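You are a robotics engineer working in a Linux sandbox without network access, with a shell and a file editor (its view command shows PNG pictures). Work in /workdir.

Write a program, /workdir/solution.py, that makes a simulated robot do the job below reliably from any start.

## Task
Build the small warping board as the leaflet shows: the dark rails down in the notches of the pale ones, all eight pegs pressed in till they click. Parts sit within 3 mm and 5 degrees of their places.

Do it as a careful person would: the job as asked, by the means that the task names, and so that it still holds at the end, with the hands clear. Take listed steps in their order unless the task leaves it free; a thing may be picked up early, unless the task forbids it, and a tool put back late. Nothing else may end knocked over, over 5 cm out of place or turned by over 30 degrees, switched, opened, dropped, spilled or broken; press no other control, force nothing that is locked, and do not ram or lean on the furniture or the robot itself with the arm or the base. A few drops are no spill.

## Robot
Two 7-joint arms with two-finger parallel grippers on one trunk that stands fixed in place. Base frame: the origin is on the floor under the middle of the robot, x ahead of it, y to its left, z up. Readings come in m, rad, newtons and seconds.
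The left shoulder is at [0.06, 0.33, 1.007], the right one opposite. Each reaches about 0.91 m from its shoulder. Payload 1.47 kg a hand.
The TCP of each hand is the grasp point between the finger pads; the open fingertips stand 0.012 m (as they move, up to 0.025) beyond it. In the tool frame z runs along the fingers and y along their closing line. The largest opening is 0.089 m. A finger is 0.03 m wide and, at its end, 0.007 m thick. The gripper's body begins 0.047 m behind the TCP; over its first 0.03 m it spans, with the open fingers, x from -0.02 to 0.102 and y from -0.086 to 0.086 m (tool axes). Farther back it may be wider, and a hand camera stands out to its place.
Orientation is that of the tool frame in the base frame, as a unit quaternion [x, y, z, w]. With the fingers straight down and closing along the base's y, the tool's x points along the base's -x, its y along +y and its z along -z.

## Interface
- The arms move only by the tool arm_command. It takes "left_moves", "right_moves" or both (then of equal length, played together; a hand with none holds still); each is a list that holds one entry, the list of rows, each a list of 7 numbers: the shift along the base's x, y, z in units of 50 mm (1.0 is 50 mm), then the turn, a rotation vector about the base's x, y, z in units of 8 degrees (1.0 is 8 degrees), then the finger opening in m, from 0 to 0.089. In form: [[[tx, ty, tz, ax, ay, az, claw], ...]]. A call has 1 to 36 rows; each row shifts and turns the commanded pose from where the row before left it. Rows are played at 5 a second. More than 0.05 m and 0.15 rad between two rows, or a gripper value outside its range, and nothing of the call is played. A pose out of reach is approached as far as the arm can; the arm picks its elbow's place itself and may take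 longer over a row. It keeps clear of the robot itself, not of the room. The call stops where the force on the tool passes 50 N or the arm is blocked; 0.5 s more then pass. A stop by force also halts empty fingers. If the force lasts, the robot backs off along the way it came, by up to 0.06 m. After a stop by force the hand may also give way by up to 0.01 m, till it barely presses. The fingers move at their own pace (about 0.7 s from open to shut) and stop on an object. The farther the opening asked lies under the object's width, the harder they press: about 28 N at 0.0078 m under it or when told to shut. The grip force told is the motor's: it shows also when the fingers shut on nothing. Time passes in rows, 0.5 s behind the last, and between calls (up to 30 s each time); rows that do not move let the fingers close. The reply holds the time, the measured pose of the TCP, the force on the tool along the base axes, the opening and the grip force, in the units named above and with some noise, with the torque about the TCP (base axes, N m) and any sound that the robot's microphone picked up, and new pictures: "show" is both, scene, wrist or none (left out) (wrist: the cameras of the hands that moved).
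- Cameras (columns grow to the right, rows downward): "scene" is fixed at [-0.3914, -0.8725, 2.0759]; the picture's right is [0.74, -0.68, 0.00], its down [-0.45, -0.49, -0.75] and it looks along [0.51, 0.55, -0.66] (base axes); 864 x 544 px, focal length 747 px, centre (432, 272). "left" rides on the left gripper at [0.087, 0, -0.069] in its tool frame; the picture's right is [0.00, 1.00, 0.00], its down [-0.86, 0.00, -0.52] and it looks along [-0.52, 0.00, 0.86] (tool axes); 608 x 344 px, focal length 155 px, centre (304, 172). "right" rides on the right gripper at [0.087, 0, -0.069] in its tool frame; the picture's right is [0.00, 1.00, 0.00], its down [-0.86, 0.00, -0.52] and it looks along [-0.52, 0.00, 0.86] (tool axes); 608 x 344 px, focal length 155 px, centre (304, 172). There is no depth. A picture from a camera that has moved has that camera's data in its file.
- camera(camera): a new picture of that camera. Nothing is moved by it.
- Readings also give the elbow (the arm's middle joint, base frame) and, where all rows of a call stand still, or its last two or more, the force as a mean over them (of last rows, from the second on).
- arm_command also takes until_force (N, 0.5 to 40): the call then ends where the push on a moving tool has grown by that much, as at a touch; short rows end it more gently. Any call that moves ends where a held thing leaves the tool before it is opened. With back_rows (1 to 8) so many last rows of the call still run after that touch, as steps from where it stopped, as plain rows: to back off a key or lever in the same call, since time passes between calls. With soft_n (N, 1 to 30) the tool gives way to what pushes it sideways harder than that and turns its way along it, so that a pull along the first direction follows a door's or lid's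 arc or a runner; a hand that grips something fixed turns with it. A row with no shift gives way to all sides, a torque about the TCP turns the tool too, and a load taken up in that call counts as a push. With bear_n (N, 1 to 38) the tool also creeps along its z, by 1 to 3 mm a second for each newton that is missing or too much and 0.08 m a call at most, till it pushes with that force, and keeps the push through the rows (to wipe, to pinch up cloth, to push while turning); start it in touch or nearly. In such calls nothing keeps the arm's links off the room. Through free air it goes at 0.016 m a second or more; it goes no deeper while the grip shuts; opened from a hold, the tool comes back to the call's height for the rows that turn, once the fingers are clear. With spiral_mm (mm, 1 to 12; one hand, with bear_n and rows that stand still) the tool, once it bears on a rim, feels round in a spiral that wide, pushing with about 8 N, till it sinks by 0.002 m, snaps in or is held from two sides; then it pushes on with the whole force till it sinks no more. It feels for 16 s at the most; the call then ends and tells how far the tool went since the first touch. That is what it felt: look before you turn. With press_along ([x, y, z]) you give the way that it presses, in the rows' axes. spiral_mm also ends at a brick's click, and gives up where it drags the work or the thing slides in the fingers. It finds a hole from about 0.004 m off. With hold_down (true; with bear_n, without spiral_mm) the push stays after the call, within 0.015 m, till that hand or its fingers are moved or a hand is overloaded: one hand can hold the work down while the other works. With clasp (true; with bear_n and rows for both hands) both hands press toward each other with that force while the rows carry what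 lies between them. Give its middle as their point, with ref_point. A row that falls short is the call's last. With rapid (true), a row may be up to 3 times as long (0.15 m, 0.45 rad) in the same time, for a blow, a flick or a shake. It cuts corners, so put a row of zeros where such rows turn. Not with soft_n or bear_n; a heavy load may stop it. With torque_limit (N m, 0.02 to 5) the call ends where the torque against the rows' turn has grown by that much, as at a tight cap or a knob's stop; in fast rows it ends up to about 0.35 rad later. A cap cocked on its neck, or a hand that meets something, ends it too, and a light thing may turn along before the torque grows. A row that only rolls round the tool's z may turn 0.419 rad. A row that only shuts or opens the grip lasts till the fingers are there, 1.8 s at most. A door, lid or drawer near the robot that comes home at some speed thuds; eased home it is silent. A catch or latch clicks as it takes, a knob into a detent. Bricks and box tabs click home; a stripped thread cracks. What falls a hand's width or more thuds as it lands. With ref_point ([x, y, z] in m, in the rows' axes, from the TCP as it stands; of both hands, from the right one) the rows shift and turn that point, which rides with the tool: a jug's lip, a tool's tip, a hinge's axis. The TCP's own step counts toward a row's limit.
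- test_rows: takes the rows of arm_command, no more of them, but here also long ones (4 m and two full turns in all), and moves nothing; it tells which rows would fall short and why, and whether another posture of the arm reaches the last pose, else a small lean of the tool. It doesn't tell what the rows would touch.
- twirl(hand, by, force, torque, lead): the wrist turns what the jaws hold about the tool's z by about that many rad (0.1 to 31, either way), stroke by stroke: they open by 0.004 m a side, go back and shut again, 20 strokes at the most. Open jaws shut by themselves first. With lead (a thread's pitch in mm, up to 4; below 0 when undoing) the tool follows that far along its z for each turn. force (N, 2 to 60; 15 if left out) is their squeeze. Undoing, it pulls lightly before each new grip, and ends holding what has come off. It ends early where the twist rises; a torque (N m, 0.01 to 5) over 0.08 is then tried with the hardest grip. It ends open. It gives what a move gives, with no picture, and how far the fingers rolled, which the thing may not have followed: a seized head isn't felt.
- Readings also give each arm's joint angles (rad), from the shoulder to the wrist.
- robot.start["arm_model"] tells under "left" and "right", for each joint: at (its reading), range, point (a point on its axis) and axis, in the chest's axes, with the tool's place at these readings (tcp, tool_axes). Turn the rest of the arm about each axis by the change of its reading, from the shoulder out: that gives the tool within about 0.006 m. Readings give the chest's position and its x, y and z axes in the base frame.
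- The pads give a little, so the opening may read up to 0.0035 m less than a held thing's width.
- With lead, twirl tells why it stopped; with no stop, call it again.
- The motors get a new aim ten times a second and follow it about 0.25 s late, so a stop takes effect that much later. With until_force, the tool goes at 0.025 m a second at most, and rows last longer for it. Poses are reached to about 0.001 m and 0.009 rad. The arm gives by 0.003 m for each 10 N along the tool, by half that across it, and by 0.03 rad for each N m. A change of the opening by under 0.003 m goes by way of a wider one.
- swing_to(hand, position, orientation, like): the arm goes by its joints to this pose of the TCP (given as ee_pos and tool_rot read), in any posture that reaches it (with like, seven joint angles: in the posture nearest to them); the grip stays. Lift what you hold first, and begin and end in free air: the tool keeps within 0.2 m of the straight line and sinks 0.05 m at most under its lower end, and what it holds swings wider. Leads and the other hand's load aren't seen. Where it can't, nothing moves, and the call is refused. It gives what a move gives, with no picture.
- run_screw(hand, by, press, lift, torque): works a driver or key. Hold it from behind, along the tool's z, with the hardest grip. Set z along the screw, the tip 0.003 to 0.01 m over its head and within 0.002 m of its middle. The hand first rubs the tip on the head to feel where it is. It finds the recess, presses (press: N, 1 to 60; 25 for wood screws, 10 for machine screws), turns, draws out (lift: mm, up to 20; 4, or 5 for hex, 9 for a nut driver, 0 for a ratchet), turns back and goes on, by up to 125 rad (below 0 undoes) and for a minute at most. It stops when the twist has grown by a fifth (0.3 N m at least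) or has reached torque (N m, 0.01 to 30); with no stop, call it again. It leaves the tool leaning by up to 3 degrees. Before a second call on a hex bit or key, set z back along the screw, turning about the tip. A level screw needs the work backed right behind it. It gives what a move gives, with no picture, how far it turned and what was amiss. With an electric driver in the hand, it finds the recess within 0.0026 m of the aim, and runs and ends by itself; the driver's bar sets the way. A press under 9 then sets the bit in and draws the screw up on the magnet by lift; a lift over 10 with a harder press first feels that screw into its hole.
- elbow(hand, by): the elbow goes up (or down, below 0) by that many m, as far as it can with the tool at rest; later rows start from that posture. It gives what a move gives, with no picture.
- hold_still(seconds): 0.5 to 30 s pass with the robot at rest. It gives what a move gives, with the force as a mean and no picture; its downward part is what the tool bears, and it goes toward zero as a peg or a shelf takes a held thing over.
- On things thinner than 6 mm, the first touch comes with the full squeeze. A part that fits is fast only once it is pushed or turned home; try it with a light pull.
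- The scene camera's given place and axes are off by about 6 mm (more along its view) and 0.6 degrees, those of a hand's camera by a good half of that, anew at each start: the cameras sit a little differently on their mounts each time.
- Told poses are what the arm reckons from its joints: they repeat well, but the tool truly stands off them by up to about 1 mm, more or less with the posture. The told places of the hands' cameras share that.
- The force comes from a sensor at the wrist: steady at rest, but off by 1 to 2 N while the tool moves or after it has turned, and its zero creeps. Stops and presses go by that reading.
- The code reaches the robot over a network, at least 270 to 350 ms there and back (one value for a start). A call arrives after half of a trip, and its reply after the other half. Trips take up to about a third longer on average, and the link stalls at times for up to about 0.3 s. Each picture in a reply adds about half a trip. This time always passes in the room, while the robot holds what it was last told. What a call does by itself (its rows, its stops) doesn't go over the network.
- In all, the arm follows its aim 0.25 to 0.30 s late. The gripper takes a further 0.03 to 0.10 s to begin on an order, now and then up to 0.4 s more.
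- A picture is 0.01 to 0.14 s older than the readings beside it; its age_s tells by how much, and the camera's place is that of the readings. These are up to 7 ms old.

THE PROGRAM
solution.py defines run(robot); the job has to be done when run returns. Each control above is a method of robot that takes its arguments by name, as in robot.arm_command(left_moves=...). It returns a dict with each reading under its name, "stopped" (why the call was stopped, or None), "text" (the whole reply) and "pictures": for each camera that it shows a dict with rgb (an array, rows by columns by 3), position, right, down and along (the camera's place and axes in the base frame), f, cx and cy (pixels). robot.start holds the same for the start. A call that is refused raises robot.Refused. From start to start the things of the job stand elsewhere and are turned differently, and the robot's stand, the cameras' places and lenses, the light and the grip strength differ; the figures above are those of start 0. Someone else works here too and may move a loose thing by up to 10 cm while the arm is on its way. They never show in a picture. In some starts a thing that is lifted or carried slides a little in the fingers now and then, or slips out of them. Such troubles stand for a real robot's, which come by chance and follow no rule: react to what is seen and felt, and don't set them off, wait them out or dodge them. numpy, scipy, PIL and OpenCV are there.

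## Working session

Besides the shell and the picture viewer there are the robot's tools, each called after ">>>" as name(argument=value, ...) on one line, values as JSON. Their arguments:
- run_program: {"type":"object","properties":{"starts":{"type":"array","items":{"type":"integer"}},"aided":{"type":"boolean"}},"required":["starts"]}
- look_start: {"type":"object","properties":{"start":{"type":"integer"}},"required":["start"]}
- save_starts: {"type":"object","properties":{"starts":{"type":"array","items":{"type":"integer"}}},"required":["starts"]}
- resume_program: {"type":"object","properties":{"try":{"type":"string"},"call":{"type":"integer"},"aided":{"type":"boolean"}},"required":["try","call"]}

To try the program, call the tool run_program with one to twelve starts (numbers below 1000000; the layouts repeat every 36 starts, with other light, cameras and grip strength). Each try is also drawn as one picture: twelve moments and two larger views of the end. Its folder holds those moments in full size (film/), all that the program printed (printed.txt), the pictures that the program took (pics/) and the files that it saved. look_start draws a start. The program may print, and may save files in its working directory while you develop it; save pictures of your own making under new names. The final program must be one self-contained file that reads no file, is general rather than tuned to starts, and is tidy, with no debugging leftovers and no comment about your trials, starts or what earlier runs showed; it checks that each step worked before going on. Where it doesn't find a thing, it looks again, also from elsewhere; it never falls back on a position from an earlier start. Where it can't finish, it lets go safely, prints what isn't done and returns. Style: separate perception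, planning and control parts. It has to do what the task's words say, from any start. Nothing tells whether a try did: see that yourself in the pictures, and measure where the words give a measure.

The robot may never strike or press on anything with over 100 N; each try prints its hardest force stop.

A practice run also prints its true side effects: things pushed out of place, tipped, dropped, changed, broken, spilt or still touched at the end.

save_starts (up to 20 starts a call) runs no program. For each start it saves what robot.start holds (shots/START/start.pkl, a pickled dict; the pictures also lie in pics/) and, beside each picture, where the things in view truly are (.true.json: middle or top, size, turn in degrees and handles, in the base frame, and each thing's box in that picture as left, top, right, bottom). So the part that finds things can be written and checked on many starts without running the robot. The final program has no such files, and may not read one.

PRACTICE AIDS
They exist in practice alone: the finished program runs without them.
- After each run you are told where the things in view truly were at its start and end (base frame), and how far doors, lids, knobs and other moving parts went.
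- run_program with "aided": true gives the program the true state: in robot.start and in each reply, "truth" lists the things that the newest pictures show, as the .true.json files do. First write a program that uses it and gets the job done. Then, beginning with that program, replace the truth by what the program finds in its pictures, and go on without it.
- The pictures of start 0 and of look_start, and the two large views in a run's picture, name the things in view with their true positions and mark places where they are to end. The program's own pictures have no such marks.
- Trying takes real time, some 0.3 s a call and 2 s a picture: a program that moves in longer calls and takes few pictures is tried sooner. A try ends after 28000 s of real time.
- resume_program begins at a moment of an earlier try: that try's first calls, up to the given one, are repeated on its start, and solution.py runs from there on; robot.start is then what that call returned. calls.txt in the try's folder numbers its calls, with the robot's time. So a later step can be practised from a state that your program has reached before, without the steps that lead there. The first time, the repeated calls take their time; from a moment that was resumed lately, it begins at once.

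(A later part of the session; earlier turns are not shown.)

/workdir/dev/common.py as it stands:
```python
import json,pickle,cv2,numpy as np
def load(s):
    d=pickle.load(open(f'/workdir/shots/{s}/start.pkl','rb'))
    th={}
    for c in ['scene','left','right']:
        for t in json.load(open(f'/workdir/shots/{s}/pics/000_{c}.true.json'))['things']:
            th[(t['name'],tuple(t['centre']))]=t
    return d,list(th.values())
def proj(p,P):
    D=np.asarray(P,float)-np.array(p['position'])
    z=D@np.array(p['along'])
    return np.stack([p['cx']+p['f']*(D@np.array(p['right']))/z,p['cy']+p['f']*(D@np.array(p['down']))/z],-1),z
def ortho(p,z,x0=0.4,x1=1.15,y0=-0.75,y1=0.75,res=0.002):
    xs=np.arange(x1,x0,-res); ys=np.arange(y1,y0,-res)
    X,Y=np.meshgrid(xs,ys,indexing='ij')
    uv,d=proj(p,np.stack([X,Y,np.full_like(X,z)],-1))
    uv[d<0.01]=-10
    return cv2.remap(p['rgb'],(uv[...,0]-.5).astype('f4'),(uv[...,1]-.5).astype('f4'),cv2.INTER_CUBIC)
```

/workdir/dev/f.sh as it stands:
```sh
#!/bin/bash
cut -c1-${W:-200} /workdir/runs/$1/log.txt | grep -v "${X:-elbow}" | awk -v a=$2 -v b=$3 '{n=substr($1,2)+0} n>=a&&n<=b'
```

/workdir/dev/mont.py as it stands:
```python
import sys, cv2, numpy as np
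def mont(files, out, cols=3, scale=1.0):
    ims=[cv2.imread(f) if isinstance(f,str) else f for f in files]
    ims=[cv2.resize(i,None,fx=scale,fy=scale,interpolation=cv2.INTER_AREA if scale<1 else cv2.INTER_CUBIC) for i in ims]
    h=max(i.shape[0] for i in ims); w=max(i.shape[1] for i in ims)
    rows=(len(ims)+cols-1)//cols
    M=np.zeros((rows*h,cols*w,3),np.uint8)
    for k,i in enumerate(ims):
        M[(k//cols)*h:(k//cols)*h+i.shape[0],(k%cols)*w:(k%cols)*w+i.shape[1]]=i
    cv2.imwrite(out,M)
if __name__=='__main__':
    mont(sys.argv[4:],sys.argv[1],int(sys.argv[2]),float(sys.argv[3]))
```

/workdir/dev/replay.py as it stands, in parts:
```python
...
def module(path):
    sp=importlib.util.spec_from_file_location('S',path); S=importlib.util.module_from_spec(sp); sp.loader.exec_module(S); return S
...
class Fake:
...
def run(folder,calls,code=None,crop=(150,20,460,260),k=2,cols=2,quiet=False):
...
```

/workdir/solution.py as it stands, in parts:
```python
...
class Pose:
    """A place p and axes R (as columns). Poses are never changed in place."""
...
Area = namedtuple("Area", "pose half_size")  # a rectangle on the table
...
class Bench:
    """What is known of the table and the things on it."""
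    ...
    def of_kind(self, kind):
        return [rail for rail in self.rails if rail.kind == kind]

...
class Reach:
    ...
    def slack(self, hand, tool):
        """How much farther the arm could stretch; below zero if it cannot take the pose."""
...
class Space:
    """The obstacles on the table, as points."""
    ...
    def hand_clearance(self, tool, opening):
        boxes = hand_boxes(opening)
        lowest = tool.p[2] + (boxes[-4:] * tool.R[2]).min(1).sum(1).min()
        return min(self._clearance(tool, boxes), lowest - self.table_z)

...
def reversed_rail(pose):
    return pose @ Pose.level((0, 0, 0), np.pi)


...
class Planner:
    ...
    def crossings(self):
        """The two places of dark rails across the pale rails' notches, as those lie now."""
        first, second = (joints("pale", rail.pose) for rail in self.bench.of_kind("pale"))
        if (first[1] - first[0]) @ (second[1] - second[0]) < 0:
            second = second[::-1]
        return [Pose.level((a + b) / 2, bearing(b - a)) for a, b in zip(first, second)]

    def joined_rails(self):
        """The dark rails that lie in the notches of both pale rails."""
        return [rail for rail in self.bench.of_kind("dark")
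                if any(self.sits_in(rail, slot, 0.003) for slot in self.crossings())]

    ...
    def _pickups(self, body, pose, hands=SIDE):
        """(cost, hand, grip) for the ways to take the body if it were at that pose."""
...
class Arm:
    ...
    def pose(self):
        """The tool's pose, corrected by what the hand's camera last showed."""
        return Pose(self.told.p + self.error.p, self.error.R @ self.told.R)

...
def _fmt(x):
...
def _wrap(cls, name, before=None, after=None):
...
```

```bash
cd /workdir/dev; grep -n "next_step\|SEAT\|SETBACK\|STOPPED\|Error" ../runs/018_start20/log.txt | cut -c1-220; tail -5 ../runs/018_start20/log.txt | cut -c1-200; cat exp3.py
```

```text
20:[26 77.7] next_step 0.5s Carry(pale[678.5  33.  750.1]y-61.8 left [-1.8  0.  19.3]y0l15 [721.  100.  750.1]y-90.0 False)
28:[38 111.6] next_step 0.3s Carry(pale[531.   43.8 750.1]y-87.0 right [ 0.   0.  16.3]y-180l0 [577.  100.  750.1]y-90.0 True)
30:[41 121.7] SETBACK a pale rail is not where it was
36:[45 130.4] next_step 0.4s Carry(pale[612.2  33.9 750.1]y-88.5 right [ 0.   0.  16.3]y-180l0 [577.  100.  750.1]y-90.0 True)
46:[58 160.3] next_step 0.1s Carry(dark[ 662.9 -185.9  750.1]y-1.7 right [ 0.   0.  16.3]y0l0 [649.1 -12.7 750.1]y-0.1 True)
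110:[100 242.3] SEAT True
183:[143 324.7] SEAT True
221:[172 377.7] SEAT True
279:[209 447.5] SEAT True
284:[212 451.9] next_step 0.5s Carry(dark[ 659.8 -269.6  750.1]y10.6 right [ 0.   0.  16.3]y0l0 [645.  -99.  750.1]y0.0 False)
295:[222 474.6] next_step 0.9s Carry(dark[645.2 -98.5 750.1]y0.0 right [ 0.   0.  16.3]y0l0 [645.  -99.  750.1]y0.0 False)
306:[232 495.0] next_step 0.7s Carry(dark[645.5 -98.9 750.1]y-0.0 right [ 0.   0.  16.3]y0l0 [645.  -99.  750.1]y0.0 False)
317:[242 514.6] next_step 0.9s Carry(dark[644.8 -98.7 750.1]y0.0 right [ 0.   0.  16.3]y0l0 [645.  -99.  750.1]y0.0 False)
328:[252 534.6] next_step 0.8s Carry(dark[645.2 -99.4 750.1]y-0.1 right [ 0.   0.  16.3]y0l0 [645.  -99.  750.1]y0.0 False)
339:[262 554.9] next_step 0.8s Carry(dark[645.1 -98.9 750.1]y-0.1 right [ 0.   0.  16.3]y0l0 [645.  -99.  750.1]y0.0 False)
350:[272 575.3] next_step 0.8s Carry(dark[645.2 -99.2 750.1]y-0.1 right [ 0.   0.  16.3]y0l0 [645.  -99.  750.1]y0.0 False)
361:[282 595.0] next_step 0.7s Carry(dark[645.  -99.3 750.1]y-0.2 right [ 0.   0.  16.3]y0l0 [645.  -99.  750.1]y0.0 False)
372:[292 614.5] next_step 0.8s Carry(dark[644.7 -98.9 750.1]y-0.2 right [ 0.   0.  16.3]y0l0 [645.  -99.  750.1]y0.0 False)
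383:[302 634.3] next_step 0.7s Carry(dark[645.5 -99.  750.1]y0.1 right [ 0.   0.  16.3]y0l0 [645.  -99.  750.1]y0.0 False)
394:[312 653.8] next_step 0.5s Carry(dark[645.1 -98.9 750.1]y0.2 right [ 0.   0.  16.3]y0l0 [645.  -99.  750.1]y0.0 False)
405:[322 674.7] next_step 0.6s Carry(dark[645.  -98.6 750.1]y-0.2 right [ 0.   0.  16.3]y0l0 [645.  -99.  750.1]y0.0 False)
416:[332 693.7] next_step 0.6s Carry(dark[645.3 -98.6 750.1]y-0.1 right [ 0.   0.  16.3]y0l0 [645.  -99.  750.1]y0.0 False)
427:[342 713.1] next_step 0.5s Carry(dark[645.  -99.1 750.1]y0.1 right [ 0.   0.  16.3]y0l0 [645.  -99.  750.1]y0.0 False)
438:[352 732.8] next_step 0.5s Carry(dark[644.9 -99.1 750.1]y-0.2 right [ 0.   0.  16.3]y0l0 [645.  -99.  750.1]y0.0 False)
449:[362 752.1] next_step 0.5s Carry(dark[644.8 -99.3 750.1]y-0.1 right [ 0.   0.  16.3]y0l0 [645.  -99.  750.1]y0.0 False)
460:[372 771.1] next_step 0.6s Carry(dark[645.  -98.9 750.1]y-0.0 right [ 0.   0.  16.3]y0l0 [645.  -99.  750.1]y0.0 False)
471:[382 790.8] next_step 0.7s Carry(dark[645.3 -99.6 750.1]y0.2 right [ 0.   0.  16.3]y0l0 [645.  -99.  750.1]y0.0 False)
506:    if _ST['t'] > _CAP and not _ST.get('capped'): _ST['capped'] = 1; raise RuntimeError('time cap')
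508:RuntimeError: time cap
  File "solution.py", line 1862, in call
    if _ST['t'] > _CAP and not _ST.get('capped'): _ST['capped'] = 1; raise RuntimeError('time cap')
                                                                     ^^^^^^^^^^^^^^^^^^^^^^^^^^^^^^
RuntimeError: time cap


_CAP = 800
def _rel(b):
    D = b.load.body.pose; out = []
    for rail in b.of_kind('pale'):
        j = min(D.local(joints('pale', rail.pose)), key=np.linalg.norm)
        out.append((j[0], f"[{(j[0]-np.sign(j[0])*.072)*1e3:.1f} {j[1]*1e3:.1f} {-j[2]*1e3:.1f} y{wrap(rail.pose.yaw-D.yaw-np.pi/2,np.pi)/DEG:.2f}]"))
    return ' '.join(o[1] for o in sorted(out))
def _after_probe(a, r, c, *g):
    _ST.setdefault('pk', []).append(('!' if len(g) > 1 else '') + '%.1f' % r)
    _log('  probe', len(g), 'miss', (a.pose.p - g[-1].p) * 1e3, rotation_vector(a.pose.R @ g[-1].R.T) / DEG, 'F', _force(a))
_wrap(Arm, 'probe', None, _after_probe)
_wrap(Job, 'look', None, lambda j, r, c, a, *n: None if n or not j.bench.load else _log('  X', _rel(j.bench)))
_seat1 = Job.seat
_rng = np.random.default_rng(1)
def _seat(self, arm, target):
    body = self.bench.load.body
    for rep in range(REPS):
        t0 = _ST['t']; ok = _seat1(self, arm, target); pk = _ST.pop('pk')
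        _log('RESULT', ok, 'misses', sum('!' in p for p in pk), 'time %.0f' % (_ST['t'] - t0), ' '.join(pk))
        if rep == REPS - 1 or not ok: return ok
        self.look(arm)
        t = arm.pose @ self.bench.load.pose
        inv = self.bench.load.pose.inverse(); s = _rng.choice([-1, 1]); R = rotation([0, s * 2.5 * DEG, 0]); d = np.zeros(3); d[_rng.integers(2)] = _rng.uniform(-.0025, .0025)
        arm.push(t @ Pose((0, 0, 0.005)) @ inv, t @ Pose((0, 0, 0.010), R) @ inv, pace=0.002)
        arm.push(t @ Pose(d + (0, 0, 0.010), R) @ inv, t @ Pose(d + (0, 0, 0.03), R) @ inv, pace=0.002)
        goal = target @ self.bench.load.pose.inverse()
        arm.move(goal.raised(0.045).shifted(-0.03 * heading(tool_yaw(goal))), look=True, pace=STEADY)
        self.look(arm, body, *self.bench.of_kind('pale'))
        target = self.planner.joint_target(body, target)
REPS = 4
Job.seat = _seat
Job.finish = lambda s: None
def _stop(*a): raise RuntimeError('end of experiment')
Job.insert = _stop
```

```bash
cd /workdir/dev; cat src/20_vision.py
```

```text
# =============================================================================
# Perception: colours, fitting the shapes to pictures, and finding things
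# =============================================================================

WOOD_HUES = {"dark": (0.25, 0.475), "peg": (0.475, 0.625), "pale": (0.60, 1.10)}
GAMMA = 2.2
WRIST_FROM_ROW = 0.80  # share of a hand picture's height below which the wrist hides the room


Calibration = namedtuple("Calibration", "mount zoom shift", defaults=(Pose(), 1.0, np.zeros(2)))


class View:
    """A hand camera's picture, balanced so that the table is white."""

    def __init__(self, hand, picture, tool, calibration, table_z):
        axes = np.stack([picture["right"], picture["down"], picture["along"]], 1)
        self.hand = hand
        self.told_camera = Pose(picture["position"], Rotation.from_matrix(axes).as_matrix())
        self.told_tool = self.tool = tool
        self.told_focal, self.told_centre = picture["f"], np.array([picture["cx"], picture["cy"]]) - 0.5
        self.camera = self.told_camera @ calibration.mount
        self.focal, self.centre = self.told_focal * calibration.zoom, self.told_centre + calibration.shift
        self.image = np.asarray(picture["rgb"], np.float32)
        self.image = self.image / self._table_colour(table_z)
        self.looks_like = self._classify()

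    def calibration(self):
        """How the camera differs from its told data, as far as fits have found out."""
        told_mount = self.told_tool.inverse() @ self.told_camera
        return Calibration((self.tool @ told_mount).inverse() @ self.camera,
                           self.focal / self.told_focal, self.centre - self.told_centre)

    def _table_colour(self, table_z):
        x, y = np.meshgrid(*(np.linspace(-0.2, 0.2, 40) + c for c in self.tool.p[:2]))
        pixels, seen = self.project(np.stack([x, y, np.full_like(x, table_z)], -1))
        colours = self.sample(self.image, pixels)[seen] if seen.sum() > 100 else self.image.reshape(-1, 3)
        return np.median(colours[colours[:, 2] >= np.percentile(colours[:, 2], 65)], 0)

    def _classify(self):
        red, green, blue = np.moveaxis(cv2.GaussianBlur(self.image, (0, 0), 0.6), 2, 0)
        chroma = red - blue
        saturation = chroma / (red + 0.05)
        hue = (green - blue) / np.maximum(chroma, 0.02)
        wood = ramp(saturation, 0.12, 0.32) * ramp(chroma, 0.09, 0.17)
        maps = {kind: wood * ramp(hue, low - 0.025, low + 0.025) * ramp(hue, high + 0.025, high - 0.025)
                for kind, (low, high) in WOOD_HUES.items()}
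        maps["stand"] = ramp(saturation, 0.08, 0.0) * ramp(green, 0.78, 0.62) * ramp(green, 0.12, 0.2)
        maps["table"] = ramp(np.abs(saturation), 0.2, 0.1) * ramp(green, 0.65, 0.8)
        maps["black"] = ramp(red, 0.30, 0.22) * ramp(chroma, 0.09, 0.05)
        maps["wood"] = ramp(saturation, 0.06, 0.34) * ramp(chroma, 0.04, 0.14)
        return {name: values.astype(np.float32) for name, values in maps.items()}

    def project(self, points):
        """Pixels of the points, and whether they lie in the usable part of the picture."""
        local = self.camera.local(points)
        pixels = self.centre + self.focal * local[..., :2] / np.maximum(local[..., 2:], 0.01)
        rows, columns = self.image.shape[:2]
        inside = (pixels > 2).all(-1) & (pixels < (columns - 3, rows * WRIST_FROM_ROW)).all(-1)
        return pixels, inside & (local[..., 2] > 0.02)

    def rays(self, pixels):
        flat = (pixels - self.centre) / self.focal
        return unit(np.concatenate([flat, np.ones_like(flat[..., :1])], -1) @ self.camera.R.T)

    @staticmethod
    def sample(image, pixels):
        """Values at a two-dimensional array of pixels."""
        return cv2.remap(image, pixels.astype(np.float32), None, cv2.INTER_LINEAR,
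                         borderMode=cv2.BORDER_REPLICATE)


def ray_depths(body, origin, rays):
    """How far each ray goes before it meets the body (inf if it misses)."""
    start, rays = body.pose.local(origin), rays @ body.pose.R + 1e-12
    if body.kind != "peg":
        cuts = (BOXES[body.kind][:, :, None, :] - start) / rays
        enter, leave = cuts.min(1).max(-1), cuts.max(1).min(-1)
    else:
        radius, low, high = np.array(PEG_CYLINDERS).T[:, :, None]
        a, b = (rays[:, :2] ** 2).sum(1), rays[:, :2] @ start[:2]
        root = np.sqrt(np.maximum(b ** 2 - a * (start[:2] @ start[:2] - radius ** 2), 0))
        caps = np.sort([(low - start[2]) / rays[:, 2], (high - start[2]) / rays[:, 2]], 0)
        enter, leave = np.maximum((-b - root) / a, caps[0]), np.minimum((-b + root) / a, caps[1])
    return np.where((enter < leave) & (enter > 0), enter, np.inf).min(0)


def trace(view, pixels, scene):
    """For each pixel the depth and the index of the nearest body of the scene (-1: none)."""
    rays = view.rays(pixels.reshape(-1, 2))
    depths = np.array([ray_depths(body, view.camera.p, rays) for body in scene])
    nearest = np.where(np.isfinite(depths.min(0)), depths.argmin(0), -1)
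    return depths.min(0).reshape(pixels.shape[:-1]), nearest.reshape(pixels.shape[:-1])


def line_samples(a, b, spacing=0.004):
    """Rows of (point, tangent) along an edge, leaving out its ends."""
    a, b = np.array(a, float), np.array(b, float)
    length = np.linalg.norm(b - a)
    shares = np.linspace(0.003 / length, 1 - 0.003 / length, max(2, int(length / spacing)))
    return np.hstack([a + np.outer(shares, b - a), np.tile(unit(b - a), (len(shares), 1))])


def circle_samples(centre, radius, count=20):
    outward = np.array([heading(a) for a in np.arange(count) * 2 * np.pi / count])
    return np.hstack([np.array(centre) + radius * outward, np.cross(UP, outward)])


def prism_samples(outline, width):
    edges = [line_samples((x, -width / 2, z), (x, width / 2, z), 0.003) for x, z in outline]
    for (x0, z0), (x1, z1) in zip(outline, np.roll(outline, 1, 0)):
        edges += [line_samples((x0, y, z0), (x1, y, z1)) for y in (-width / 2, width / 2)]
    return np.vstack(edges)


EDGES = {kind: prism_samples(rail_outline(kind), RAIL_WIDTH) for kind in RAIL_LENGTH}
EDGES["stand"] = prism_samples(np.array([(-1, -1), (1, -1), (1, 1), (-1, 1)]) * STAND_SIZE[::2] / 2,
                               STAND_SIZE[1])
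RIMS = {kind: np.vstack([circle_samples(hole, HOLE_RADIUS) for hole in rail_holes(kind)])
        for kind in RAIL_LENGTH}


def peg_edges(eye):
    """A peg's rims, and its outline as seen from a point in its own frame."""
    edges = []
    for radius, low, high in PEG_CYLINDERS:
        edges += [circle_samples(z * UP, radius, 28) for z in (low, high)]
        spread = np.arccos(min(radius / max(np.linalg.norm(eye[:2]), 1e-6), 1))
        for side in (radius * heading(bearing(eye) + sign * spread) for sign in (-1, 1)):
            edges.append(line_samples(side + low * UP, side + high * UP))
    return np.vstack(edges)


Edges = namedtuple("Edges", "points pixels normals is_rim crosswise on_wood")


def visible_edges(view, body, scene):
    """The points of a body's outline and hole rims that should stand out, with outward normals."""
    edges = peg_edges(body.pose.local(view.camera.p)) if body.kind == "peg" else EDGES[body.kind]
    samples = np.vstack([edges, RIMS.get(body.kind, np.empty((0, 6)))])
    is_rim = np.arange(len(samples)) >= len(edges)
    points = body.pose(samples[:, :3])
    pixels, usable = view.project(points)
    tangents = unit(view.project(body.pose(samples[:, :3] + 1e-4 * samples[:, 3:]))[0] - pixels)
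    usable &= np.abs((view.rays(pixels) @ body.pose.R * samples[:, 3:]).sum(1)) < 0.96
    normals = tangents[:, ::-1] * (1, -1)
    steps = np.array([-2.5, -0.15, 0, 0.15, 2.5])
    depths, owners = trace(view, pixels[:, None] + steps[:, None] * normals[:, None], scene)
    distances = np.linalg.norm(points - view.camera.p, axis=1)
    alike = np.array([other.kind == body.kind for other in scene] + [False])[owners]
    hidden = (depths < distances[:, None] - 0.001) & (owners != scene.index(body))
    usable &= ~hidden.any(1) & (depths[:, 2] > distances - 0.001)
    forward = alike[:, :2].all(1) & ~alike[:, 3:].any(1)
    backward = alike[:, 3:].all(1) & ~alike[:, :2].any(1)
    normals[backward & ~is_rim] *= -1
    usable &= np.where(is_rim, view.focal * HOLE_RADIUS / distances > 2.5, forward | backward)
    crosswise = np.abs(samples[:, 5 if body.kind == "peg" else 3]) < 0.7
    on_wood = np.array([other.kind not in (body.kind, "stand") for other in scene] + [False])[owners].any(1)
    return Edges(*(values[usable] for values in (points, pixels, normals, is_rim, crosswise, on_wood)))


def find_edges(view, kind, edges, span):
    """How many pixels along its normal each edge truly lies; whether it shows; whether fingers hide it."""
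    steps = np.arange(-span - 3, span + 3.25, 0.5)
    across = edges.pixels[:, None] + steps[:, None] * edges.normals[:, None]
    colour = view.sample(view.image, across)
    chroma = colour[..., 0] - colour[..., 2]
    likeness = np.select([edges.is_rim[:, None], edges.on_wood[:, None] | (kind == "stand")],
                         [chroma / np.maximum(chroma.max(1, keepdims=True), 0.15),
                          view.sample(view.looks_like[kind], across)],
                         view.sample(view.looks_like["wood"], across))
    drop = cv2.filter2D(likeness, -1, np.array([[1, 1, 1, 1, 0, -1, -1, -1, -1]]) / 4)
    best = 6 + (drop * (1 - 0.3 * (steps / span) ** 2))[:, 6:-6].argmax(1)
    rows, window = np.arange(len(best))[:, None], best[:, None] + np.arange(-5, 6)
    near = colour[rows, window] ** GAMMA
    contrast = near[:, :2].mean(1) - near[:, -2:].mean(1)
    slope = np.maximum(np.einsum("nsc,nc->ns", near[:, :-2] - near[:, 2:], contrast), 0)
    weight = np.maximum(slope - 0.4 * slope.max(1, keepdims=True), 0) + 1e-9
    offsets = (weight * steps[window[:, 1:-1]]).sum(1) / weight.sum(1)
    black = view.sample(view.looks_like["black"], across)[rows, window] > 0.5
    covered = np.where(edges.is_rim, black[:, 0], black.any(1))
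    return offsets, (drop[rows[:, 0], best] > 0.3) & ~covered, covered


Matches = namedtuple("Matches", "view body points targets normals found crosswise")


def match_edges(view, body, scene, span):
    """Pairs points on the body (in its own frame) with the pixels where their edges show."""
    edges = visible_edges(view, body, scene)
    if len(edges.points) < 8:
        return None
    offsets, found, covered = find_edges(view, body.kind, edges, span)
    columns = (body.pose.local(edges.points), edges.pixels + offsets[:, None] * edges.normals,
               edges.normals, found, edges.crosswise)
    return Matches(view, body, *(values[~covered] for values in columns))


def misfits(matches):
    """The points, their distances in pixels from their edges, and those distances' gradients."""
    view, points = matches.view, matches.body.pose(matches.points)
    pixels = view.project(points)[0]
    inward = -((pixels - view.centre) * matches.normals).sum(1, keepdims=True)
    gradients = np.hstack([view.focal * matches.normals, inward]) / view.camera.local(points)[:, 2:]
    return points, ((pixels - matches.targets) * matches.normals).sum(1), gradients @ view.camera.R.T


class Freedom:
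    """A rigid motion that a fit may choose, with the likely size of its three shifts and turns.

    It moves bodies about a frame, or cameras about their own frames. A camera's
    hand goes along with it unless the freedom is that of its mount.
    """

    def __init__(self, spread, bodies=(), frame=None, views=(), mount=False):
        self.spread = np.array(spread, float)
        self.bodies, self.frame, self.views, self.mount = list(bodies), frame, list(views), mount
        self.used = np.zeros(6)

    def _effect(self, frame, points, gradients):
        moments = np.cross(points - frame.p, gradients)
        return np.hstack([gradients @ frame.R, moments @ frame.R]) * self.spread

    def jacobian(self, matches, points, gradients):
        result = np.zeros((len(points), 6))
        if matches.body in self.bodies:
            result += self._effect(self.frame, points, gradients)
        if matches.view in self.views:
            result -= self._effect(matches.view.camera, points, gradients)
        return result

    def apply(self, step):
        self.used += step
        shift, turn = np.split(step * self.spread, 2)

        def moved(pose, frame):
            return pose.turned(frame.R @ turn, frame.p).shifted(frame.R @ shift)

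        for body in self.bodies:
            body.pose = moved(body.pose, self.frame)
        if self.bodies:
            self.frame = self.frame.shifted(self.frame.R @ shift)
        for view in self.views:
            if not self.mount:
                view.tool = moved(view.tool, view.camera)
            view.camera = moved(view.camera, view.camera)


class LensFreedom(Freedom):
    """The freedom of a camera's focal length and picture centre."""

    def __init__(self, views):
        super().__init__([0.004, 0.3, 0.3, 0, 0, 0], views=views)

    def jacobian(self, matches, points, gradients):
        result = np.zeros((len(points), 6))
        if matches.view in self.views:
            result[:, 0] = ((matches.targets - matches.view.centre) * matches.normals).sum(1)
            result[:, 1:3] = matches.normals
        return result * self.spread

    def apply(self, step):
        self.used += step
        for view in self.views:
            view.focal *= 1 + step[0] * self.spread[0]
            view.centre = view.centre + (step * self.spread)[1:3]


def sliding(bodies, shift=0.005, turn=0.05):
    """The freedom of things that lie on the table and move as one with the first."""
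    return Freedom([shift, shift, 0, 0, 0, turn], bodies, Pose(bodies[0].bar.p))


def tumbling(body):
    """The freedom of a thing that may lie in any way."""
    return Freedom([0.01, 0.01, 0.005, 0.05 * (body.kind != "peg"), 0.08, 0.15], [body], body.bar)


def arm_play(view, held=()):
    """The freedom of a hand to stand slightly off the pose that its arm tells."""
    return Freedom([0.0004] * 3 + [0.001] * 3, held, view.camera, [view])


class Agreement:
    """How well a body's edges lie on those in the pictures."""

    def __init__(self, matched, tolerance):
        nothing = [np.zeros(0, bool)]
        good = np.concatenate([m.found & (np.abs(misfits(m)[1]) < tolerance) for m in matched] + nothing)
        crosswise = np.concatenate([m.crosswise for m in matched] + nothing)
        self.expected, self.count = len(good), int(good.sum())
        self.share = self.count / max(self.expected, 1)
        if crosswise.sum() >= 10:  # only ends and holes show a shift along the body's length
            self.share = min(self.share, 1.3 * good[crosswise].mean())


def fit(views, bodies, scene, freedoms, spans=(6, 3, 2)):
    """Uses the freedoms to lay the bodies' edges on those in the views; gives each one's agreement."""
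    for span in spans:
        matched = [m for view in views for body in bodies if (m := match_edges(view, body, scene, span))]
        for tolerance in (span / 2, span / 3, span / 5) if freedoms else ():
            normal = np.eye(6 * len(freedoms))
            pull = np.concatenate([freedom.used for freedom in freedoms])
            for matches in matched:
                points, errors, gradients = misfits(matches)
                jacobian = np.hstack([f.jacobian(matches, points, gradients) for f in freedoms])
                weighted = jacobian.T * 3 * matches.found / (1 + (errors / tolerance) ** 2)
                normal += weighted @ jacobian
                pull += weighted @ errors
            for freedom, step in zip(freedoms, -np.linalg.solve(normal, pull).reshape(-1, 6)):
                freedom.apply(step)
    return {body: Agreement([m for m in matched if m.body is body], 0.4 * span) for body in bodies}


class TopMap:
    """A grid over the space before the robot, for laying pictures out as if seen from above."""

    CELL = 0.0025
    X, Y = np.meshgrid(np.arange(0.35, 1.15, CELL), np.arange(-0.8, 0.8, CELL), indexing="ij")

    @classmethod
    def layer(cls, views, name, z):
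        """How much each cell at height z looks like `name` in the views that show it."""
        points = np.stack([cls.X, cls.Y, np.full_like(cls.X, z)], -1)
        least, total, count = np.ones_like(cls.X), np.zeros_like(cls.X), np.zeros_like(cls.X)
        for view in views:
            pixels, seen = view.project(points)
            values = view.sample(view.looks_like[name], pixels)
            least = np.where(seen, np.minimum(least, values), least)
            total += seen * values
            count += seen
        return ((count > 0) * (least + total / np.maximum(count, 1)) / 2).astype(np.float32)

    @classmethod
    def bars(cls, layer, length, width, count, step=5 * DEG):
        """The best (score, x, y, yaw) of bars of that size which stand out in a layer."""
        reach = int((np.hypot(length, width) / 2 + 0.02) / cls.CELL)
        x, y = np.mgrid[-reach:reach + 1, -reach:reach + 1] * cls.CELL

        def inside(x, y, yaw, margin):
            c, s = np.cos(yaw), np.sin(yaw)
            return (np.abs(c * x + s * y) < length / 2 + margin) & (np.abs(c * y - s * x) < width / 2 + margin)

        yaws, scores = np.arange(0, np.pi, step), []
        for yaw in yaws:
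            bar, border = inside(x, y, yaw, 0), inside(x, y, yaw, 0.014) & ~inside(x, y, yaw, 0.002)
            scores.append(cv2.filter2D(layer, -1, bar / bar.sum() - 0.5 * border / border.sum(),
                                       borderType=cv2.BORDER_CONSTANT))
        score, best_yaw, found = np.max(scores, 0), yaws[np.argmax(scores, 0)], []
        for _ in range(count):
            cell = np.unravel_index(score.argmax(), score.shape)
            found.append((float(score[cell]), cls.X[cell], cls.Y[cell], best_yaw[cell]))
            score[inside(cls.X - cls.X[cell], cls.Y - cls.Y[cell], best_yaw[cell], 0.005)] = -1
        return found
```

```bash
cd /workdir/dev; cat replay.py; cat t_fuzz.py; cat t_plan.py; tail -n 30 /tmp/f1.txt /tmp/f2.txt | cut -c1-200
```

```text
# replays a recorded run offline and draws the fits:  replay.py RUN [call numbers...]
import sys,pickle,importlib.util,os,numpy as np,cv2
from mont import mont
def module(path):
    sp=importlib.util.spec_from_file_location('S',path); S=importlib.util.module_from_spec(sp); sp.loader.exec_module(S); return S
class End(BaseException): pass
class Fake:
    class Refused(Exception): pass
    def __init__(s,rec,last=None): s.rec=rec; s.i=0; s.start={**rec[0][2],'replay':True}; s.last=last or len(rec)-1
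    def __getattr__(s,n):
        def call(**kw):
            s.i+=1
            if s.i>s.last: raise End()
            r=s.rec[s.i][2]; return {**r,'pictures':dict(r['pictures'])}
        return call
def draw(S,view,scene,k=3):
    im=cv2.resize(np.clip(view.image*200,0,255).astype('u1')[...,::-1],None,fx=k,fy=k,interpolation=cv2.INTER_CUBIC)
    for b in scene:
        m=S.match_edges(view,b,scene,2)
        if m is None or not len(m.points): continue
        P,e,_=S.misfits(m); px=view.project(P)[0]
        for p,f,ee in zip(px,m.found,e):
            cv2.circle(im,tuple(int(v) for v in np.round(((p+.5)*k-.5)*16)),16,(0,255,0) if f and abs(ee)<.8 else (255,0,255) if f else (255,0,0),-1,cv2.LINE_AA,4)
    return im
def run(folder,calls,code=None,crop=(150,20,460,260),k=2,cols=2,quiet=False):
    code=code or (folder+'/solution.py' if os.path.exists(folder+'/solution.py') else '/workdir/solution.py')
    S=module(code); rec=pickle.load(open(folder+'/rec.pkl','rb')); F=Fake(rec,max(calls) if calls else None); ims=[]
    def after(b,r,c,views,*a,**kw):
        if F.i in calls:
            for v in views:
                im=draw(S,v,b.bodies,k)[crop[1]*k:crop[3]*k,crop[0]*k:crop[2]*k].copy(); cv2.putText(im,str(F.i),(5,20),0,.7,(0,0,255),2); ims.append(im)
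    S._wrap(S.Bench,'track',None,after)
    try: S.run(F)
    except End: pass
    if ims: mont(ims,'/workdir/dev/a.png',cols)
    return S
if __name__=='__main__':
    S=run('/workdir/runs/'+sys.argv[1],[int(a) for a in sys.argv[2:]],os.environ.get('CODE'),**eval(os.environ.get('OPT','{}')))
    print('\n'.join(l[:200] for l in S._LOG[-int(os.environ.get('TAIL',3)):]))
# planner fuzz: a rail is moved by up to 10 cm at some stage, and a peg is dropped at some stage
from t_plan import *
def fuzz(seed,verbose=False):
    g=np.random.default_rng(seed); d,b=bench_of(seed%36); P=Planner(b,Reach(d)); t0=time.time()
    n=iter(range(100)); k=g.integers(0,4); out=play(b,P,verbose,lambda:next(n)>=k or len(b.frame)==4)
    st=P.next_step()
    if st and len(b.frame)<4:
        r=st.body
        for _ in range(100):
            p=r.pose.shifted(g.uniform(.03,.1)*heading(g.uniform(0,7))).turned(g.uniform(-.3,.3)*UP); a=footprint(r.kind,p)
            if P.margin_on_table(a)>-.01 and P.gap_to_fixtures(a)>0 and all(gap_between(a,footprint(o.kind,o.pose))>.002 for o in b.rails if o is not r): r.pose=p; out.append('[mv]'); break
    k=g.integers(0,8); out+=play(b,P,verbose,lambda:len(b.frame)==4 and len(b.fastened)>=k)
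    st=P.next_step()
    if isinstance(st,Insert):
        r=st.body; sp=Space(b,[r])
        for _ in range(200):
            u=g.uniform(); p=lying_pose('peg',u*r.pose.p+(1-u)*st.hole.seat+g.normal(0,.05,3),g.uniform(0,7),.74)
            if P.margin_on_table(footprint('peg',p))>0 and sp.body_clearance('peg',p)>0.0002: r.pose=p; r.holder=None; out.append('[drop]'); break
        out+=play(b,P,verbose)
    print(seed,'BAD' if P.open_holes() else 'ok',' '.join(out),f'{time.time()-t0:.0f}s',flush=True)
if __name__=='__main__':
    if len(sys.argv)==2: fuzz(int(sys.argv[1]),True)
    else:
        for s in range(int(sys.argv[1]),int(sys.argv[2])): fuzz(s)
# dry run of the planner on the true layouts
import sys,time
sys.path.insert(0,'/workdir')
import solution as S
from solution import *
from common import load
def bench_of(s):
    d,th=load(s); b=Bench(); b.table_z=.74
    for k in('pale','dark'):
        for r,t in zip(b.of_kind(k),[t for t in th if k in t['name']]): r.pose=lying_pose(k,t['centre'],t['yaw']*DEG,.74)
    pg=[t for t in th if t['name']=='board peg']; c=np.mean([t['centre'] for t in pg],0)
    b.relocate(b.stand,Pose.level((c[0],c[1],.7525),(pg[0]['yaw']+90)*DEG))
    # table edge from the start pictures
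    v=b.view('right',d['pictures']['right'],Pose((.7,-.1,1)))
    lay=TopMap.layer([v],'table',.74); xs=TopMap.X[:,0]; ys=TopMap.Y[0]
    near=xs[np.argmax(lay[:,np.abs(ys-d['right_ee_pos'][1])<.06].mean(1)>.5)]
    right=ys[np.argmax(lay[(xs>near+.005)&(xs<near+.03)].mean(0)>.5)]
    co=np.vstack([x.corners() for x in b.bodies]).max(0)
    b.table_limits=np.array([(near,right),(max(co[0],near+.35),co[1]+.02)])
    b.leaflet=Area(Pose((near+.44,right+.63,.74)),np.array([.1,.23]))
    return d,b
def play(b,P,verbose=False,until=None):
    out=[]
    for k in range(25):
        j=P.joined_rails(); b.frame=b.of_kind('pale')+j if j else []
        if not P.open_holes() or (until and until()): break
        st=P.next_step()
        if verbose: print(S._fmt(st))
        if st is None: out.append('NONE'); break
        x=st.body
        if isinstance(st,Drag): x.pose=x.pose.shifted(st.shift); out.append(f'DRAG{x.kind[:2]}{st.hand[0]}')
        elif isinstance(st,Carry):
            g=BAR[x.kind].inverse()@st.grip
            x.pose=st.target; out.append(f"{x.kind[:2]}{'J' if st.joins else '-'}{st.hand[0]}{np.arcsin(g.R[2,0])/DEG:.0f}/{abs(g.p[0])*1000:.0f}")
        else:
            x.pose,x.holder=Pose(st.hole.seat),st.hole.holder; out.append(f'{st.hand[0]}{np.arcsin(st.grip.R[2,0])/DEG:.0f}'+'s'*(x.holder is b.stand))
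            if x.holder is not b.stand: b.fastened.append(x)
    return out
def dry(s,verbose=False):
    d,b=bench_of(s); P=Planner(b,Reach(d)); t0=time.time(); out=play(b,P,verbose); c=P.board()
    print(s,' '.join(out),f'| {c.p[0]:.3f} {c.p[1]:.2f} {wrap(c.yaw-np.pi/2,np.pi)/DEG:.0f} edge {b.table_limits[0,0]:.3f} {time.time()-t0:.0f}s',flush=True)
if __name__=='__main__':
    for s in (map(int,sys.argv[1:]) if len(sys.argv)>1 else range(36)): dry(s,len(sys.argv)>1)
==> /tmp/f1.txt <==
42 ok [mv] pa-r0/0 paJr15/2 daJr0/0 daJr0/0 l15 r35 l15 l15 l15 l35 [drop] l-45 l25 3s
43 ok pa-r0/0 paJl15/2 [mv] daJr0/0 daJr30/28 l15 l15 l15 l15 l15 [drop] pe-l0/18 l-45 l15 l15 5s
44 ok paJr30/3 daJr0/0 [mv] daJr15/2 [drop] r-38 r15 l25 l15 l15 r35 l35 l15 2s
45 ok paJl30/3 daJr0/0 daJr15/2 l15 r35 l15 l15 [drop] pe-l0/5 l-38 l15 l35 l15 4s
46 ok pa-r15/2 paJr0/0 [mv] daJr0/0 daJl42/5 l15 l25 l15 l15 l15 l15 l15 [drop] DRAGper pe-l25/21 l-38 5s
47 ok [mv] da-r0/0 pa-l15/2 paJl30/28 daJr0/0 daJr15/2 l15 r15 l15 l15 l15 [drop] DRAGpel pe-l0/18 l-45s r15 l15 l15 7s
48 ok [mv] pa-l30/28 DRAGpal DRAGpar paJr15/2 daJr0/0 daJr30/3 l25 l15 l15 [drop] DRAGper l-45 l15 l15 l15 l15 3s
49 ok [mv] pa-r0/0 paJl30/3 daJr0/0 daJr15/2 l15 r25 [drop] pe-l45/5 l-45 l15 l25 l15 l15 l15 3s
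50 ok pa-r0/0 paJl30/54 daJr0/0 [mv] daJr15/2 l15 l25 l15 l15 l15 l15 [drop] r-45 l15 2s
51 ok pa-r0/0 [mv] paJr30/3 daJr15/2 daJr30/3 l25 l15 l15 l15 l15 l15 l15 [drop] DRAGpel l-45s l15 4s
52 ok paJl15/2 daJr15/2 daJr30/3 l15 l25 l15 l15 [drop] pe-l0/10 l-45 l15 l15 l15 4s
53 ok paJr0/0 daJr0/0 daJr15/2 [drop] r-45 r25 l15 l15 l15 l35 l15 l25 2s
54 ok paJl30/3 [mv] daJr0/0 daJr15/2 l15 [drop] pe-l0/30 l-45 l25 l15 l15 l15 l15 l15 3s
55 ok paJl30/3 daJr0/25 daJr15/2 l15 l25 l15 l15 l15 l15 [drop] pe-l0/18 l-45 l15 5s
56 ok pa-l15/2 [mv] paJr0/0 daJr0/0 daJr30/28 l25 l15 l15 l15 l15 [drop] r-38 l15 l15 3s
57 ok [mv] paJr30/28 daJr0/0 daJr30/28 l15 l15 l15 l15 l15 [drop] pe-l25/7 l-38 l15 l15 3s
58 ok pa-r0/0 paJr42/55 [mv] daJr0/0 daJr30/3 l15 l25 [drop] pe-l25/13 r-45 l15 l15 l15 l15 l15 5s
59 BAD da-r15/27 paJl30/3 daJr0/0 [mv] da-r15/2 da-r15/2 da-r15/2 da-r15/2 da-r15/2 da-r15/2 da-r15/2 da-r15/2 da-r15/2 da-r15/2 da-r15/2 da-r15/2 da-r15/2 da-r15/2 da-r15/2 da-r15/2 da-r15/2 da-r15/2
60 ok [mv] paJr30/3 daJr0/0 daJr15/2 l15 r25 [drop] pe-l25/7 l-45 l15 l15 l25 l15 l15 2s
61 ok paJl0/0 [mv] daJr15/27 daJl15/2 l25 l15 [drop] DRAGpel pe-l0/30 l-38 l15 l15 l15 l15 l15 4s
62 ok pa-r0/0 [mv] DRAGpal paJl30/3 daJr0/0 daJr30/3 l15 l35 l15 l15 [drop] pe-r0/5 r-45 l25 l15 l15 5s
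63 ok paJl0/0 [mv] daJr0/0 daJr15/2 l15 r15 l15 l15 [drop] DRAGpel pe-l0/18 l-45 l35 l15 l25 5s
64 ok pa-r0/0 paJl30/28 [mv] daJr0/0 daJr15/23 l15 r25 l15 l15 l25 l15 l15 [drop] pe-l0/18 l-45 7s
65 ok [mv] pa-l0/0 da-r0/0 paJr30/28 daJr0/0 daJr15/2 [drop] pe-l0/18 r-45 r15 l15 l15 l35 l15 l25 l15 6s
66 ok paJl0/0 daJr0/0 daJr15/2 l15 r25 l15 l15 l35 l15 l15 [drop] pe-l0/30 l-45 3s
67 ok pa-l0/0 paJr42/30 daJr0/0 [mv] daJr30/3 l15 l25 l15 [drop] pe-l25/15 l-45 l15 l15 l15 l15 7s
68 ok pa-l0/0 [mv] paJr0/0 daJr0/0 daJr30/22 l15 l35 l15 [drop] pe-l0/18 r-45 l15 l25 l15 l15 6s
69 ok [mv] paJl0/25 daJr15/2 da-r30/3 daJl30/28 l25 l15 l15 l15 [drop] DRAGpel DRAGpel DRAGpel DRAGpel pe-l25/15 r-45 l15 l15 l15 7s
70 ok pa-l15/2 pa-l30/79 [mv] paJr15/27 daJr0/0 daJr15/2 l25 r25 l25 [drop] l-45 r35 l15 l35 l15 3s
71 ok paJl15/2 daJr0/0 daJr15/2 r15 l25 [drop] r-45 l15 l15 r25 l35 l15 5s

==> /tmp/f2.txt <==
114 ok [mv] paJr15/2 daJr0/0 daJr15/2 l15 r35 l25 l15 l35 [drop] DRAGpel l-45 l15 l25 4s
115 ok pa-r0/0 paJl15/2 [mv] daJr0/0 daJr30/28 l15 l15 l15 l15 l15 [drop] pe-l45/13 r-45 l15 l15 4s
116 ok [mv] paJr15/2 daJr0/0 daJr15/2 l25 [drop] pe-r0/18 r-45 r25 l25 l15 r35 l35 l15 3s
117 ok [mv] paJl0/0 daJr0/0 daJr15/2 l15 l35 l15 l15 l15 l25 l15 [drop] l-45s l15 3s
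118 BAD pa-r15/2 [mv] paJr0/0 daJr0/0 daJl42/5 l15 l25 l15 l15 l15 l15 l15 [drop] DRAGpel DRAGpel DRAGpel DRAGpel DRAGpel DRAGpel DRAGpel DRAGpel DRAGpel DRAGpel DRAGpel DRAGpel DRAGpel DRAGpel DRAGpe
119 ok da-r0/0 [mv] pa-r15/2 paJl15/27 daJr0/0 daJr15/2 l15 r15 l15 l15 l15 l25 l15 [drop] pe-l0/5 l-45s l15 5s
120 ok pa-l15/2 [mv] DRAGpal paJl30/3 daJr0/0 daJr30/3 l25 l15 l15 l15 l15 l15 [drop] DRAGpel pe-l25/7 l-45s l15 l15 5s
121 ok pa-r0/0 [mv] DRAGpal paJl30/3 daJr0/0 daJr15/2 l15 r25 l15 l15 l25 [drop] pe-l25/21 l-45 l15 l15 6s
122 ok pa-r0/0 paJl30/54 daJr0/0 [mv] daJr15/2 l15 l25 l15 l15 l15 l15 [drop] pe-l0/18 l-45s l15 l15 3s
123 ok [mv] pa-r0/0 paJr30/3 daJr15/2 daJr30/3 l25 l15 l15 l15 l15 [drop] DRAGpel DRAGpel pe-l0/5 l-45 l15 l15 5s
124 ok paJl15/2 daJr15/2 daJr30/3 l15 l25 l15 l15 l15 l15 [drop] DRAGpel pe-l0/18 l-45 l15 5s
125 ok paJr0/0 [mv] daJr0/0 daJr15/2 r25 l15 l15 l15 l15 l35 [drop] l-38 l25 2s
126 ok paJl30/3 [mv] daJr15/2 daJr15/2 [drop] DRAGper pe-l25/21 r-45 l35 l15 l15 l15 l15 l15 l15 5s
127 ok paJl30/3 daJr0/25 [mv] daJr15/2 [drop] pe-l0/5 l-45 l15 l25 l15 l15 l15 l15 l15 4s
128 ok pa-l15/2 paJr0/0 [mv] daJr0/0 daJr30/28 l25 l15 l15 l15 l15 [drop] pe-r25/21 r-38 l15 l15 5s
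129 ok paJl15/2 daJr0/0 [mv] daJr30/28 l15 l15 l15 [drop] DRAGpel DRAGpel pe-l25/7 l-38 l15 l15 l15 l15 4s
130 ok pa-r0/0 paJr42/55 [mv] daJr0/0 daJr30/3 l15 l25 l15 [drop] pe-l25/7 l-45 l15 l15 l15 l15 4s
131 BAD da-r15/27 [mv] paJl30/3 daJr0/0 da-r15/2 da-r15/2 da-r15/2 da-r15/2 da-r15/2 da-r15/2 da-r15/2 da-r15/2 da-r15/2 da-r15/2 da-r15/2 da-r15/2 da-r15/2 da-r15/2 da-r15/2 da-r15/2 da-r15/2 da-r15/
132 ok paJr30/3 daJr0/0 daJr15/2 l15 [drop] l-38 l45 l15 l15 l25 l15 l15 2s
133 ok paJl0/0 daJr15/2 [mv] daJl15/2 l25 l15 l15 l15 l15 l15 l15 [drop] l-38 2s
134 ok pa-r0/0 paJl30/3 daJr0/0 [mv] daJr30/3 l15 l35 l15 l15 l15 l25 l15 [drop] DRAGpel DRAGpel l-38 3s
135 ok paJl0/0 [mv] daJr0/0 daJr15/2 l15 r15 l15 l15 [drop] pe-l0/10 l-45 l35 l15 l25 3s
136 ok pa-r0/0 paJl30/28 daJr15/2 [mv] daJr15/2 l15 [drop] pe-l0/10 r-45 l35 l15 l25 l15 l15 l15 5s
137 ok pa-l0/0 [mv] da-r0/0 paJr30/28 daJr0/0 daJr15/2 l15 r15 l15 l15 l35 l15 [drop] l-45s l25 l15 4s
138 ok paJl0/0 daJr0/0 [mv] daJr15/2 l15 r25 l15 l15 [drop] pe-r25/21 l-45 l35 l15 l15 4s
139 ok pa-l0/0 [mv] paJr42/55 daJr0/0 daJr30/3 l15 l25 l15 [drop] pe-l25/15 l-45 l15 l15 l15 l15 7s
140 ok pa-l0/0 paJr0/0 [mv] daJr0/0 daJr30/22 l15 l35 l15 l15 l15 [drop] DRAGper pe-r25/8 r-38 l15 l15 6s
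141 BAD paJl0/0 [mv] daJr15/2 da-r30/3 daJl30/28 l25 l15 l15 l15 l15 [drop] DRAGpel DRAGpel DRAGpel DRAGpel DRAGpel DRAGpel DRAGpel DRAGpel DRAGpel DRAGpel DRAGpel DRAGpel DRAGpel DRAGpel DRAGpel DRAG
142 ok [mv] pa-r0/0 pa-l30/79 paJr15/2 daJr0/0 daJr15/2 [drop] l-45 r25 l25 l25 r35 l15 l35 l15 3s
143 ok paJl15/2 daJr0/0 daJr15/2 r15 l25 l15 [drop] l-38 l15 r25 l35 l15 1s
```

```bash
cd /workdir/dev; W=260 ./f.sh 018_start20 0 26 | grep -v level_off | tail -8; W=260 ./f.sh 018_start20 209 222; python3 -c "
import pickle
r=pickle.load(open('../runs/018_start20/rec.pkl','rb'))
print(r[0][2]['chest position'])"
```

```text
  File "solution.py", line 1373, in _call
    self.reply = getattr(self.robot, control)(**arguments)
                 ~~~~~~~~~~~~~~~~~~~~~~~~~~~~^^^^^^^^^^^^^
  File "solution.py", line 1862, in call
    if _ST['t'] > _CAP and not _ST.get('capped'): _ST['capped'] = 1; raise RuntimeError('time cap')
                                                                     ^^^^^^^^^^^^^^^^^^^^^^^^^^^^^^
RuntimeError: time cap

[209 447.5]   push off [ 0.5 -0.2  0.6] z 770.2 F [ 0.1 -0.2 -0.6]
[209 447.5] SEAT True
[209 447.5] RESULT True misses 5 time 60 -1.1 -1.2 -1.1 -1.1 -1.1 -1.1 -1.3 1.0 !0.5 !-1.1 -0.7 -1.1 -0.7 -0.9 -1.1 -1.0 0.1 !0.5 !4.3 !-0.9 -0.9 -0.8 -1.0 -0.9 -0.6 -0.9
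[212 451.9]   level_off dark [0.3 1.5]
[212 451.9]   track 0.4s pa96/182 pa85/194 da95/106 da88/170 st95/49 pe88/9 gone 
[212 451.9]   pales: shear 0.09 spacing -0.18 0.22
[212 451.9] next_step 0.5s Carry(dark[ 659.8 -269.6  750.1]y10.6 right [ 0.   0.  16.3]y0l0 [645.  -99.  750.1]y0.0 False)
[213 455.9]   track 0.3s pa100/16 pa87/48 da99/170 da92/77 gone 
[213 455.9]   pales: shear -0.32 spacing -0.22 0.43
[215 460.5]   feel False off [-0.1  0.4  0.7] F [ 0.  -0.1 -0.1]
[217 466.1]   track 0.3s pa88/80 pa90/183 da*90/110 da97/130 gone 
[217 466.1]   load moved dark [0.3 0.6 0. ] deg [-0.   0.1 -0.1] in tool [-0.4 -0.2 17.5] err [-0.7  0.8  0.1] seen True
[217 466.1]   pales: shear -0.10 spacing -0.07 0.49
[219 470.1]   feel False off [0.2 0.2 0.5] F [ 0.  -0.1 -0.6]
[222 474.6]   level_off dark [0.2 0.1]
[222 474.6]   track 0.4s pa96/127 pa78/191 da94/170 da100/140 st88/9 gone 
[222 474.6]   pales: shear -0.37 spacing 0.01 0.44
[222 474.6] next_step 0.9s Carry(dark[645.2 -98.5 750.1]y0.0 right [ 0.   0.  16.3]y0l0 [645.  -99.  750.1]y0.0 False)
[-0.0001, -0.0001, 1.0069]
```

```bash
cd /workdir/dev; export OMP_NUM_THREADS=1; cat > state.py <<'EOF'
# replays a run up to a call and gives its Job
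from replay import *
def state(run,call,code=None):
    folder='/workdir/runs/'+run
    S=module(code or folder+'/solution.py'); rec=pickle.load(open(folder+'/rec.pkl','rb')); F=Fake(rec,call); J=[]
    S._wrap(S.Job,'__init__',None,lambda j,*a:J.append(j))
    try: S.run(F)
    except End: pass
    return S,J[0]
def dump(job,path):
    b=job.bench; al=b.rails+[b.stand]+b.pegs
    pickle.dump(dict(poses=[(x.pose.p,x.pose.R,al.index(x.holder) if x.holder else None) for x in al],z=b.table_z,lim=b.table_limits,
      leaf=b.leaflet and (b.leaflet.pose.p,b.leaflet.half_size),frame=[al.index(x) for x in b.frame],fast=[al.index(x) for x in b.fastened]),open(path,'wb'))
def restore(S,path):
    d=pickle.load(open(path,'rb')); b=S.Bench(); al=b.rails+[b.stand]+b.pegs
    for x,(p,R,h) in zip(al,d['poses']): x.pose=S.Pose(p,R); x.holder=None if h is None else al[h]
    b.table_z=d['z']; b.table_limits=d['lim']; b.leaflet=d['leaf'] and S.Area(S.Pose(d['leaf'][0]),d['leaf'][1]); b.frame=[al[i] for i in d['frame']]; b.fastened=[al[i] for i in d['fast']]
    return b
EOF
cat > y1.py <<'EOF'
from state import *
S,j=state('018_start20',222); dump(j,'/tmp/s20.pkl')
b=j.bench; P=j.planner
print(S._fmt(b.stand), b.table_limits, S._fmt(b.leaflet))
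rail=[r for r in b.of_kind('dark') if r not in P.joined_rails()][0]
slot=max(P.crossings(),key=lambda s:s.p[1]); sp=S.Space(b,[rail]); later=S.Space(b,b.rails)
for c,h,g in P._pickups(rail,rail.pose):
    for t in (slot,S.reversed_rail(slot)):
        if P.reach.slack(h,t@g)>-.02: print(h,S._fmt(g),round(c,2),'slack',round(P.reach.slack(h,t@g),4),'clear',round(sp.hand_clearance(t@g,.052),4),round(later.hand_clearance(t@g,.052),4))
EOF
python3 y1.py
```

```text
Taking stock: a pale rail is not where it was.
stand[647.9 371.3 752.6]y-90.3 [[ 0.5 -0.3]
 [ 0.8  0.5]] Area([872.5 240.  740.1]y0.0 [100.  252.5])
left [-75.    0.   16.3]y0l0 9.12 slack 0.189 clear -0.006 0.0156
left [-50.    0.   16.3]y0l0 4.11 slack 0.1645 clear -0.006 -0.0047
left [-25.    0.   16.3]y0l0 2.34 slack 0.14 clear -0.0072 -0.0072
left [-76.8   0.   19.3]y0l15 9.59 slack 0.2501 clear -0.0056 0.0176
right [-76.8   0.   19.3]y0l15 9.51 slack 0.0081 clear -0.0056 0.0176
left [-51.8   0.   19.3]y0l15 4.58 slack 0.2258 clear -0.006 0.0037
right [-51.8   0.   19.3]y0l15 4.51 slack -0.0081 clear -0.006 0.0037
left [-26.8   0.   19.3]y0l15 1.57 slack 0.2015 clear -0.0072 -0.0072
left [-1.8  0.  19.3]y0l15 0.57 slack 0.1771 clear -0.0048 -0.0048
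left [23.2  0.  19.3]y0l15 2.08 slack 0.1526 clear -0.0051 -0.0051
left [48.2  0.  19.3]y0l15 6.4 slack 0.1281 clear -0.0076 -0.0076
left [-78.5   0.   20.5]y0l30 10.98 slack 0.2976 clear -0.0046 0.0173
right [-78.5   0.   20.5]y0l30 10.91 slack 0.0417 clear -0.0046 0.0173
left [-53.5   0.   20.5]y0l30 5.97 slack 0.2738 clear -0.006 0.0132
right [-53.5   0.   20.5]y0l30 5.9 slack 0.0266 clear -0.006 0.0132
left [-28.5   0.   20.5]y0l30 2.97 slack 0.2498 clear -0.0047 -0.0047
right [-28.5   0.   20.5]y0l30 2.9 slack 0.0109 clear -0.0047 -0.0047
left [-3.5  0.  20.5]y0l30 1.96 slack 0.2257 clear -0.0072 -0.0072
right [-3.5  0.  20.5]y0l30 1.9 slack -0.0053 clear -0.0072 -0.0072
left [21.5  0.  20.5]y0l30 2.95 slack 0.2016 clear 0.0004 0.0004
left [46.5  0.  20.5]y0l30 5.95 slack 0.1774 clear -0.0076 -0.0076
left [71.5  0.  20.5]y0l30 11.31 slack 0.1531 clear -0.0056 -0.0052
left [-79.7   0.   20. ]y0l42 12.77 slack 0.3196 clear -0.0043 0.0174
right [-79.7   0.   20. ]y0l42 12.69 slack 0.0605 clear -0.0043 0.0174
left [-54.7   0.   20. ]y0l42 8.64 slack 0.2965 clear -0.0058 0.0153
right [-54.7   0.   20. ]y0l42 8.57 slack 0.0461 clear -0.0058 0.0153
left [-29.7   0.   20. ]y0l42 5.54 slack 0.2732 clear 0.0014 0.0014
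right [-29.7   0.   20. ]y0l42 5.47 slack 0.0312 clear 0.0014 0.0014
left [-4.7  0.  20. ]y0l42 3.75 slack 0.2497 clear -0.0072 -0.0072
right [-4.7  0.  20. ]y0l42 3.68 slack 0.0157 clear -0.0072 -0.0072
left [20.3  0.  20. ]y0l42 4.74 slack 0.2261 clear -0.0048 -0.0048
right [20.3  0.  20. ]y0l42 4.68 slack -0.0004 clear -0.0048 -0.0048
left [45.3  0.  20. ]y0l42 7.73 slack 0.2024 clear -0.0051 -0.0051
right [45.3  0.  20. ]y0l42 7.68 slack -0.017 clear -0.0051 -0.0051
left [70.3  0.  20. ]y0l42 12.73 slack 0.1785 clear -0.0076 -0.0076
```

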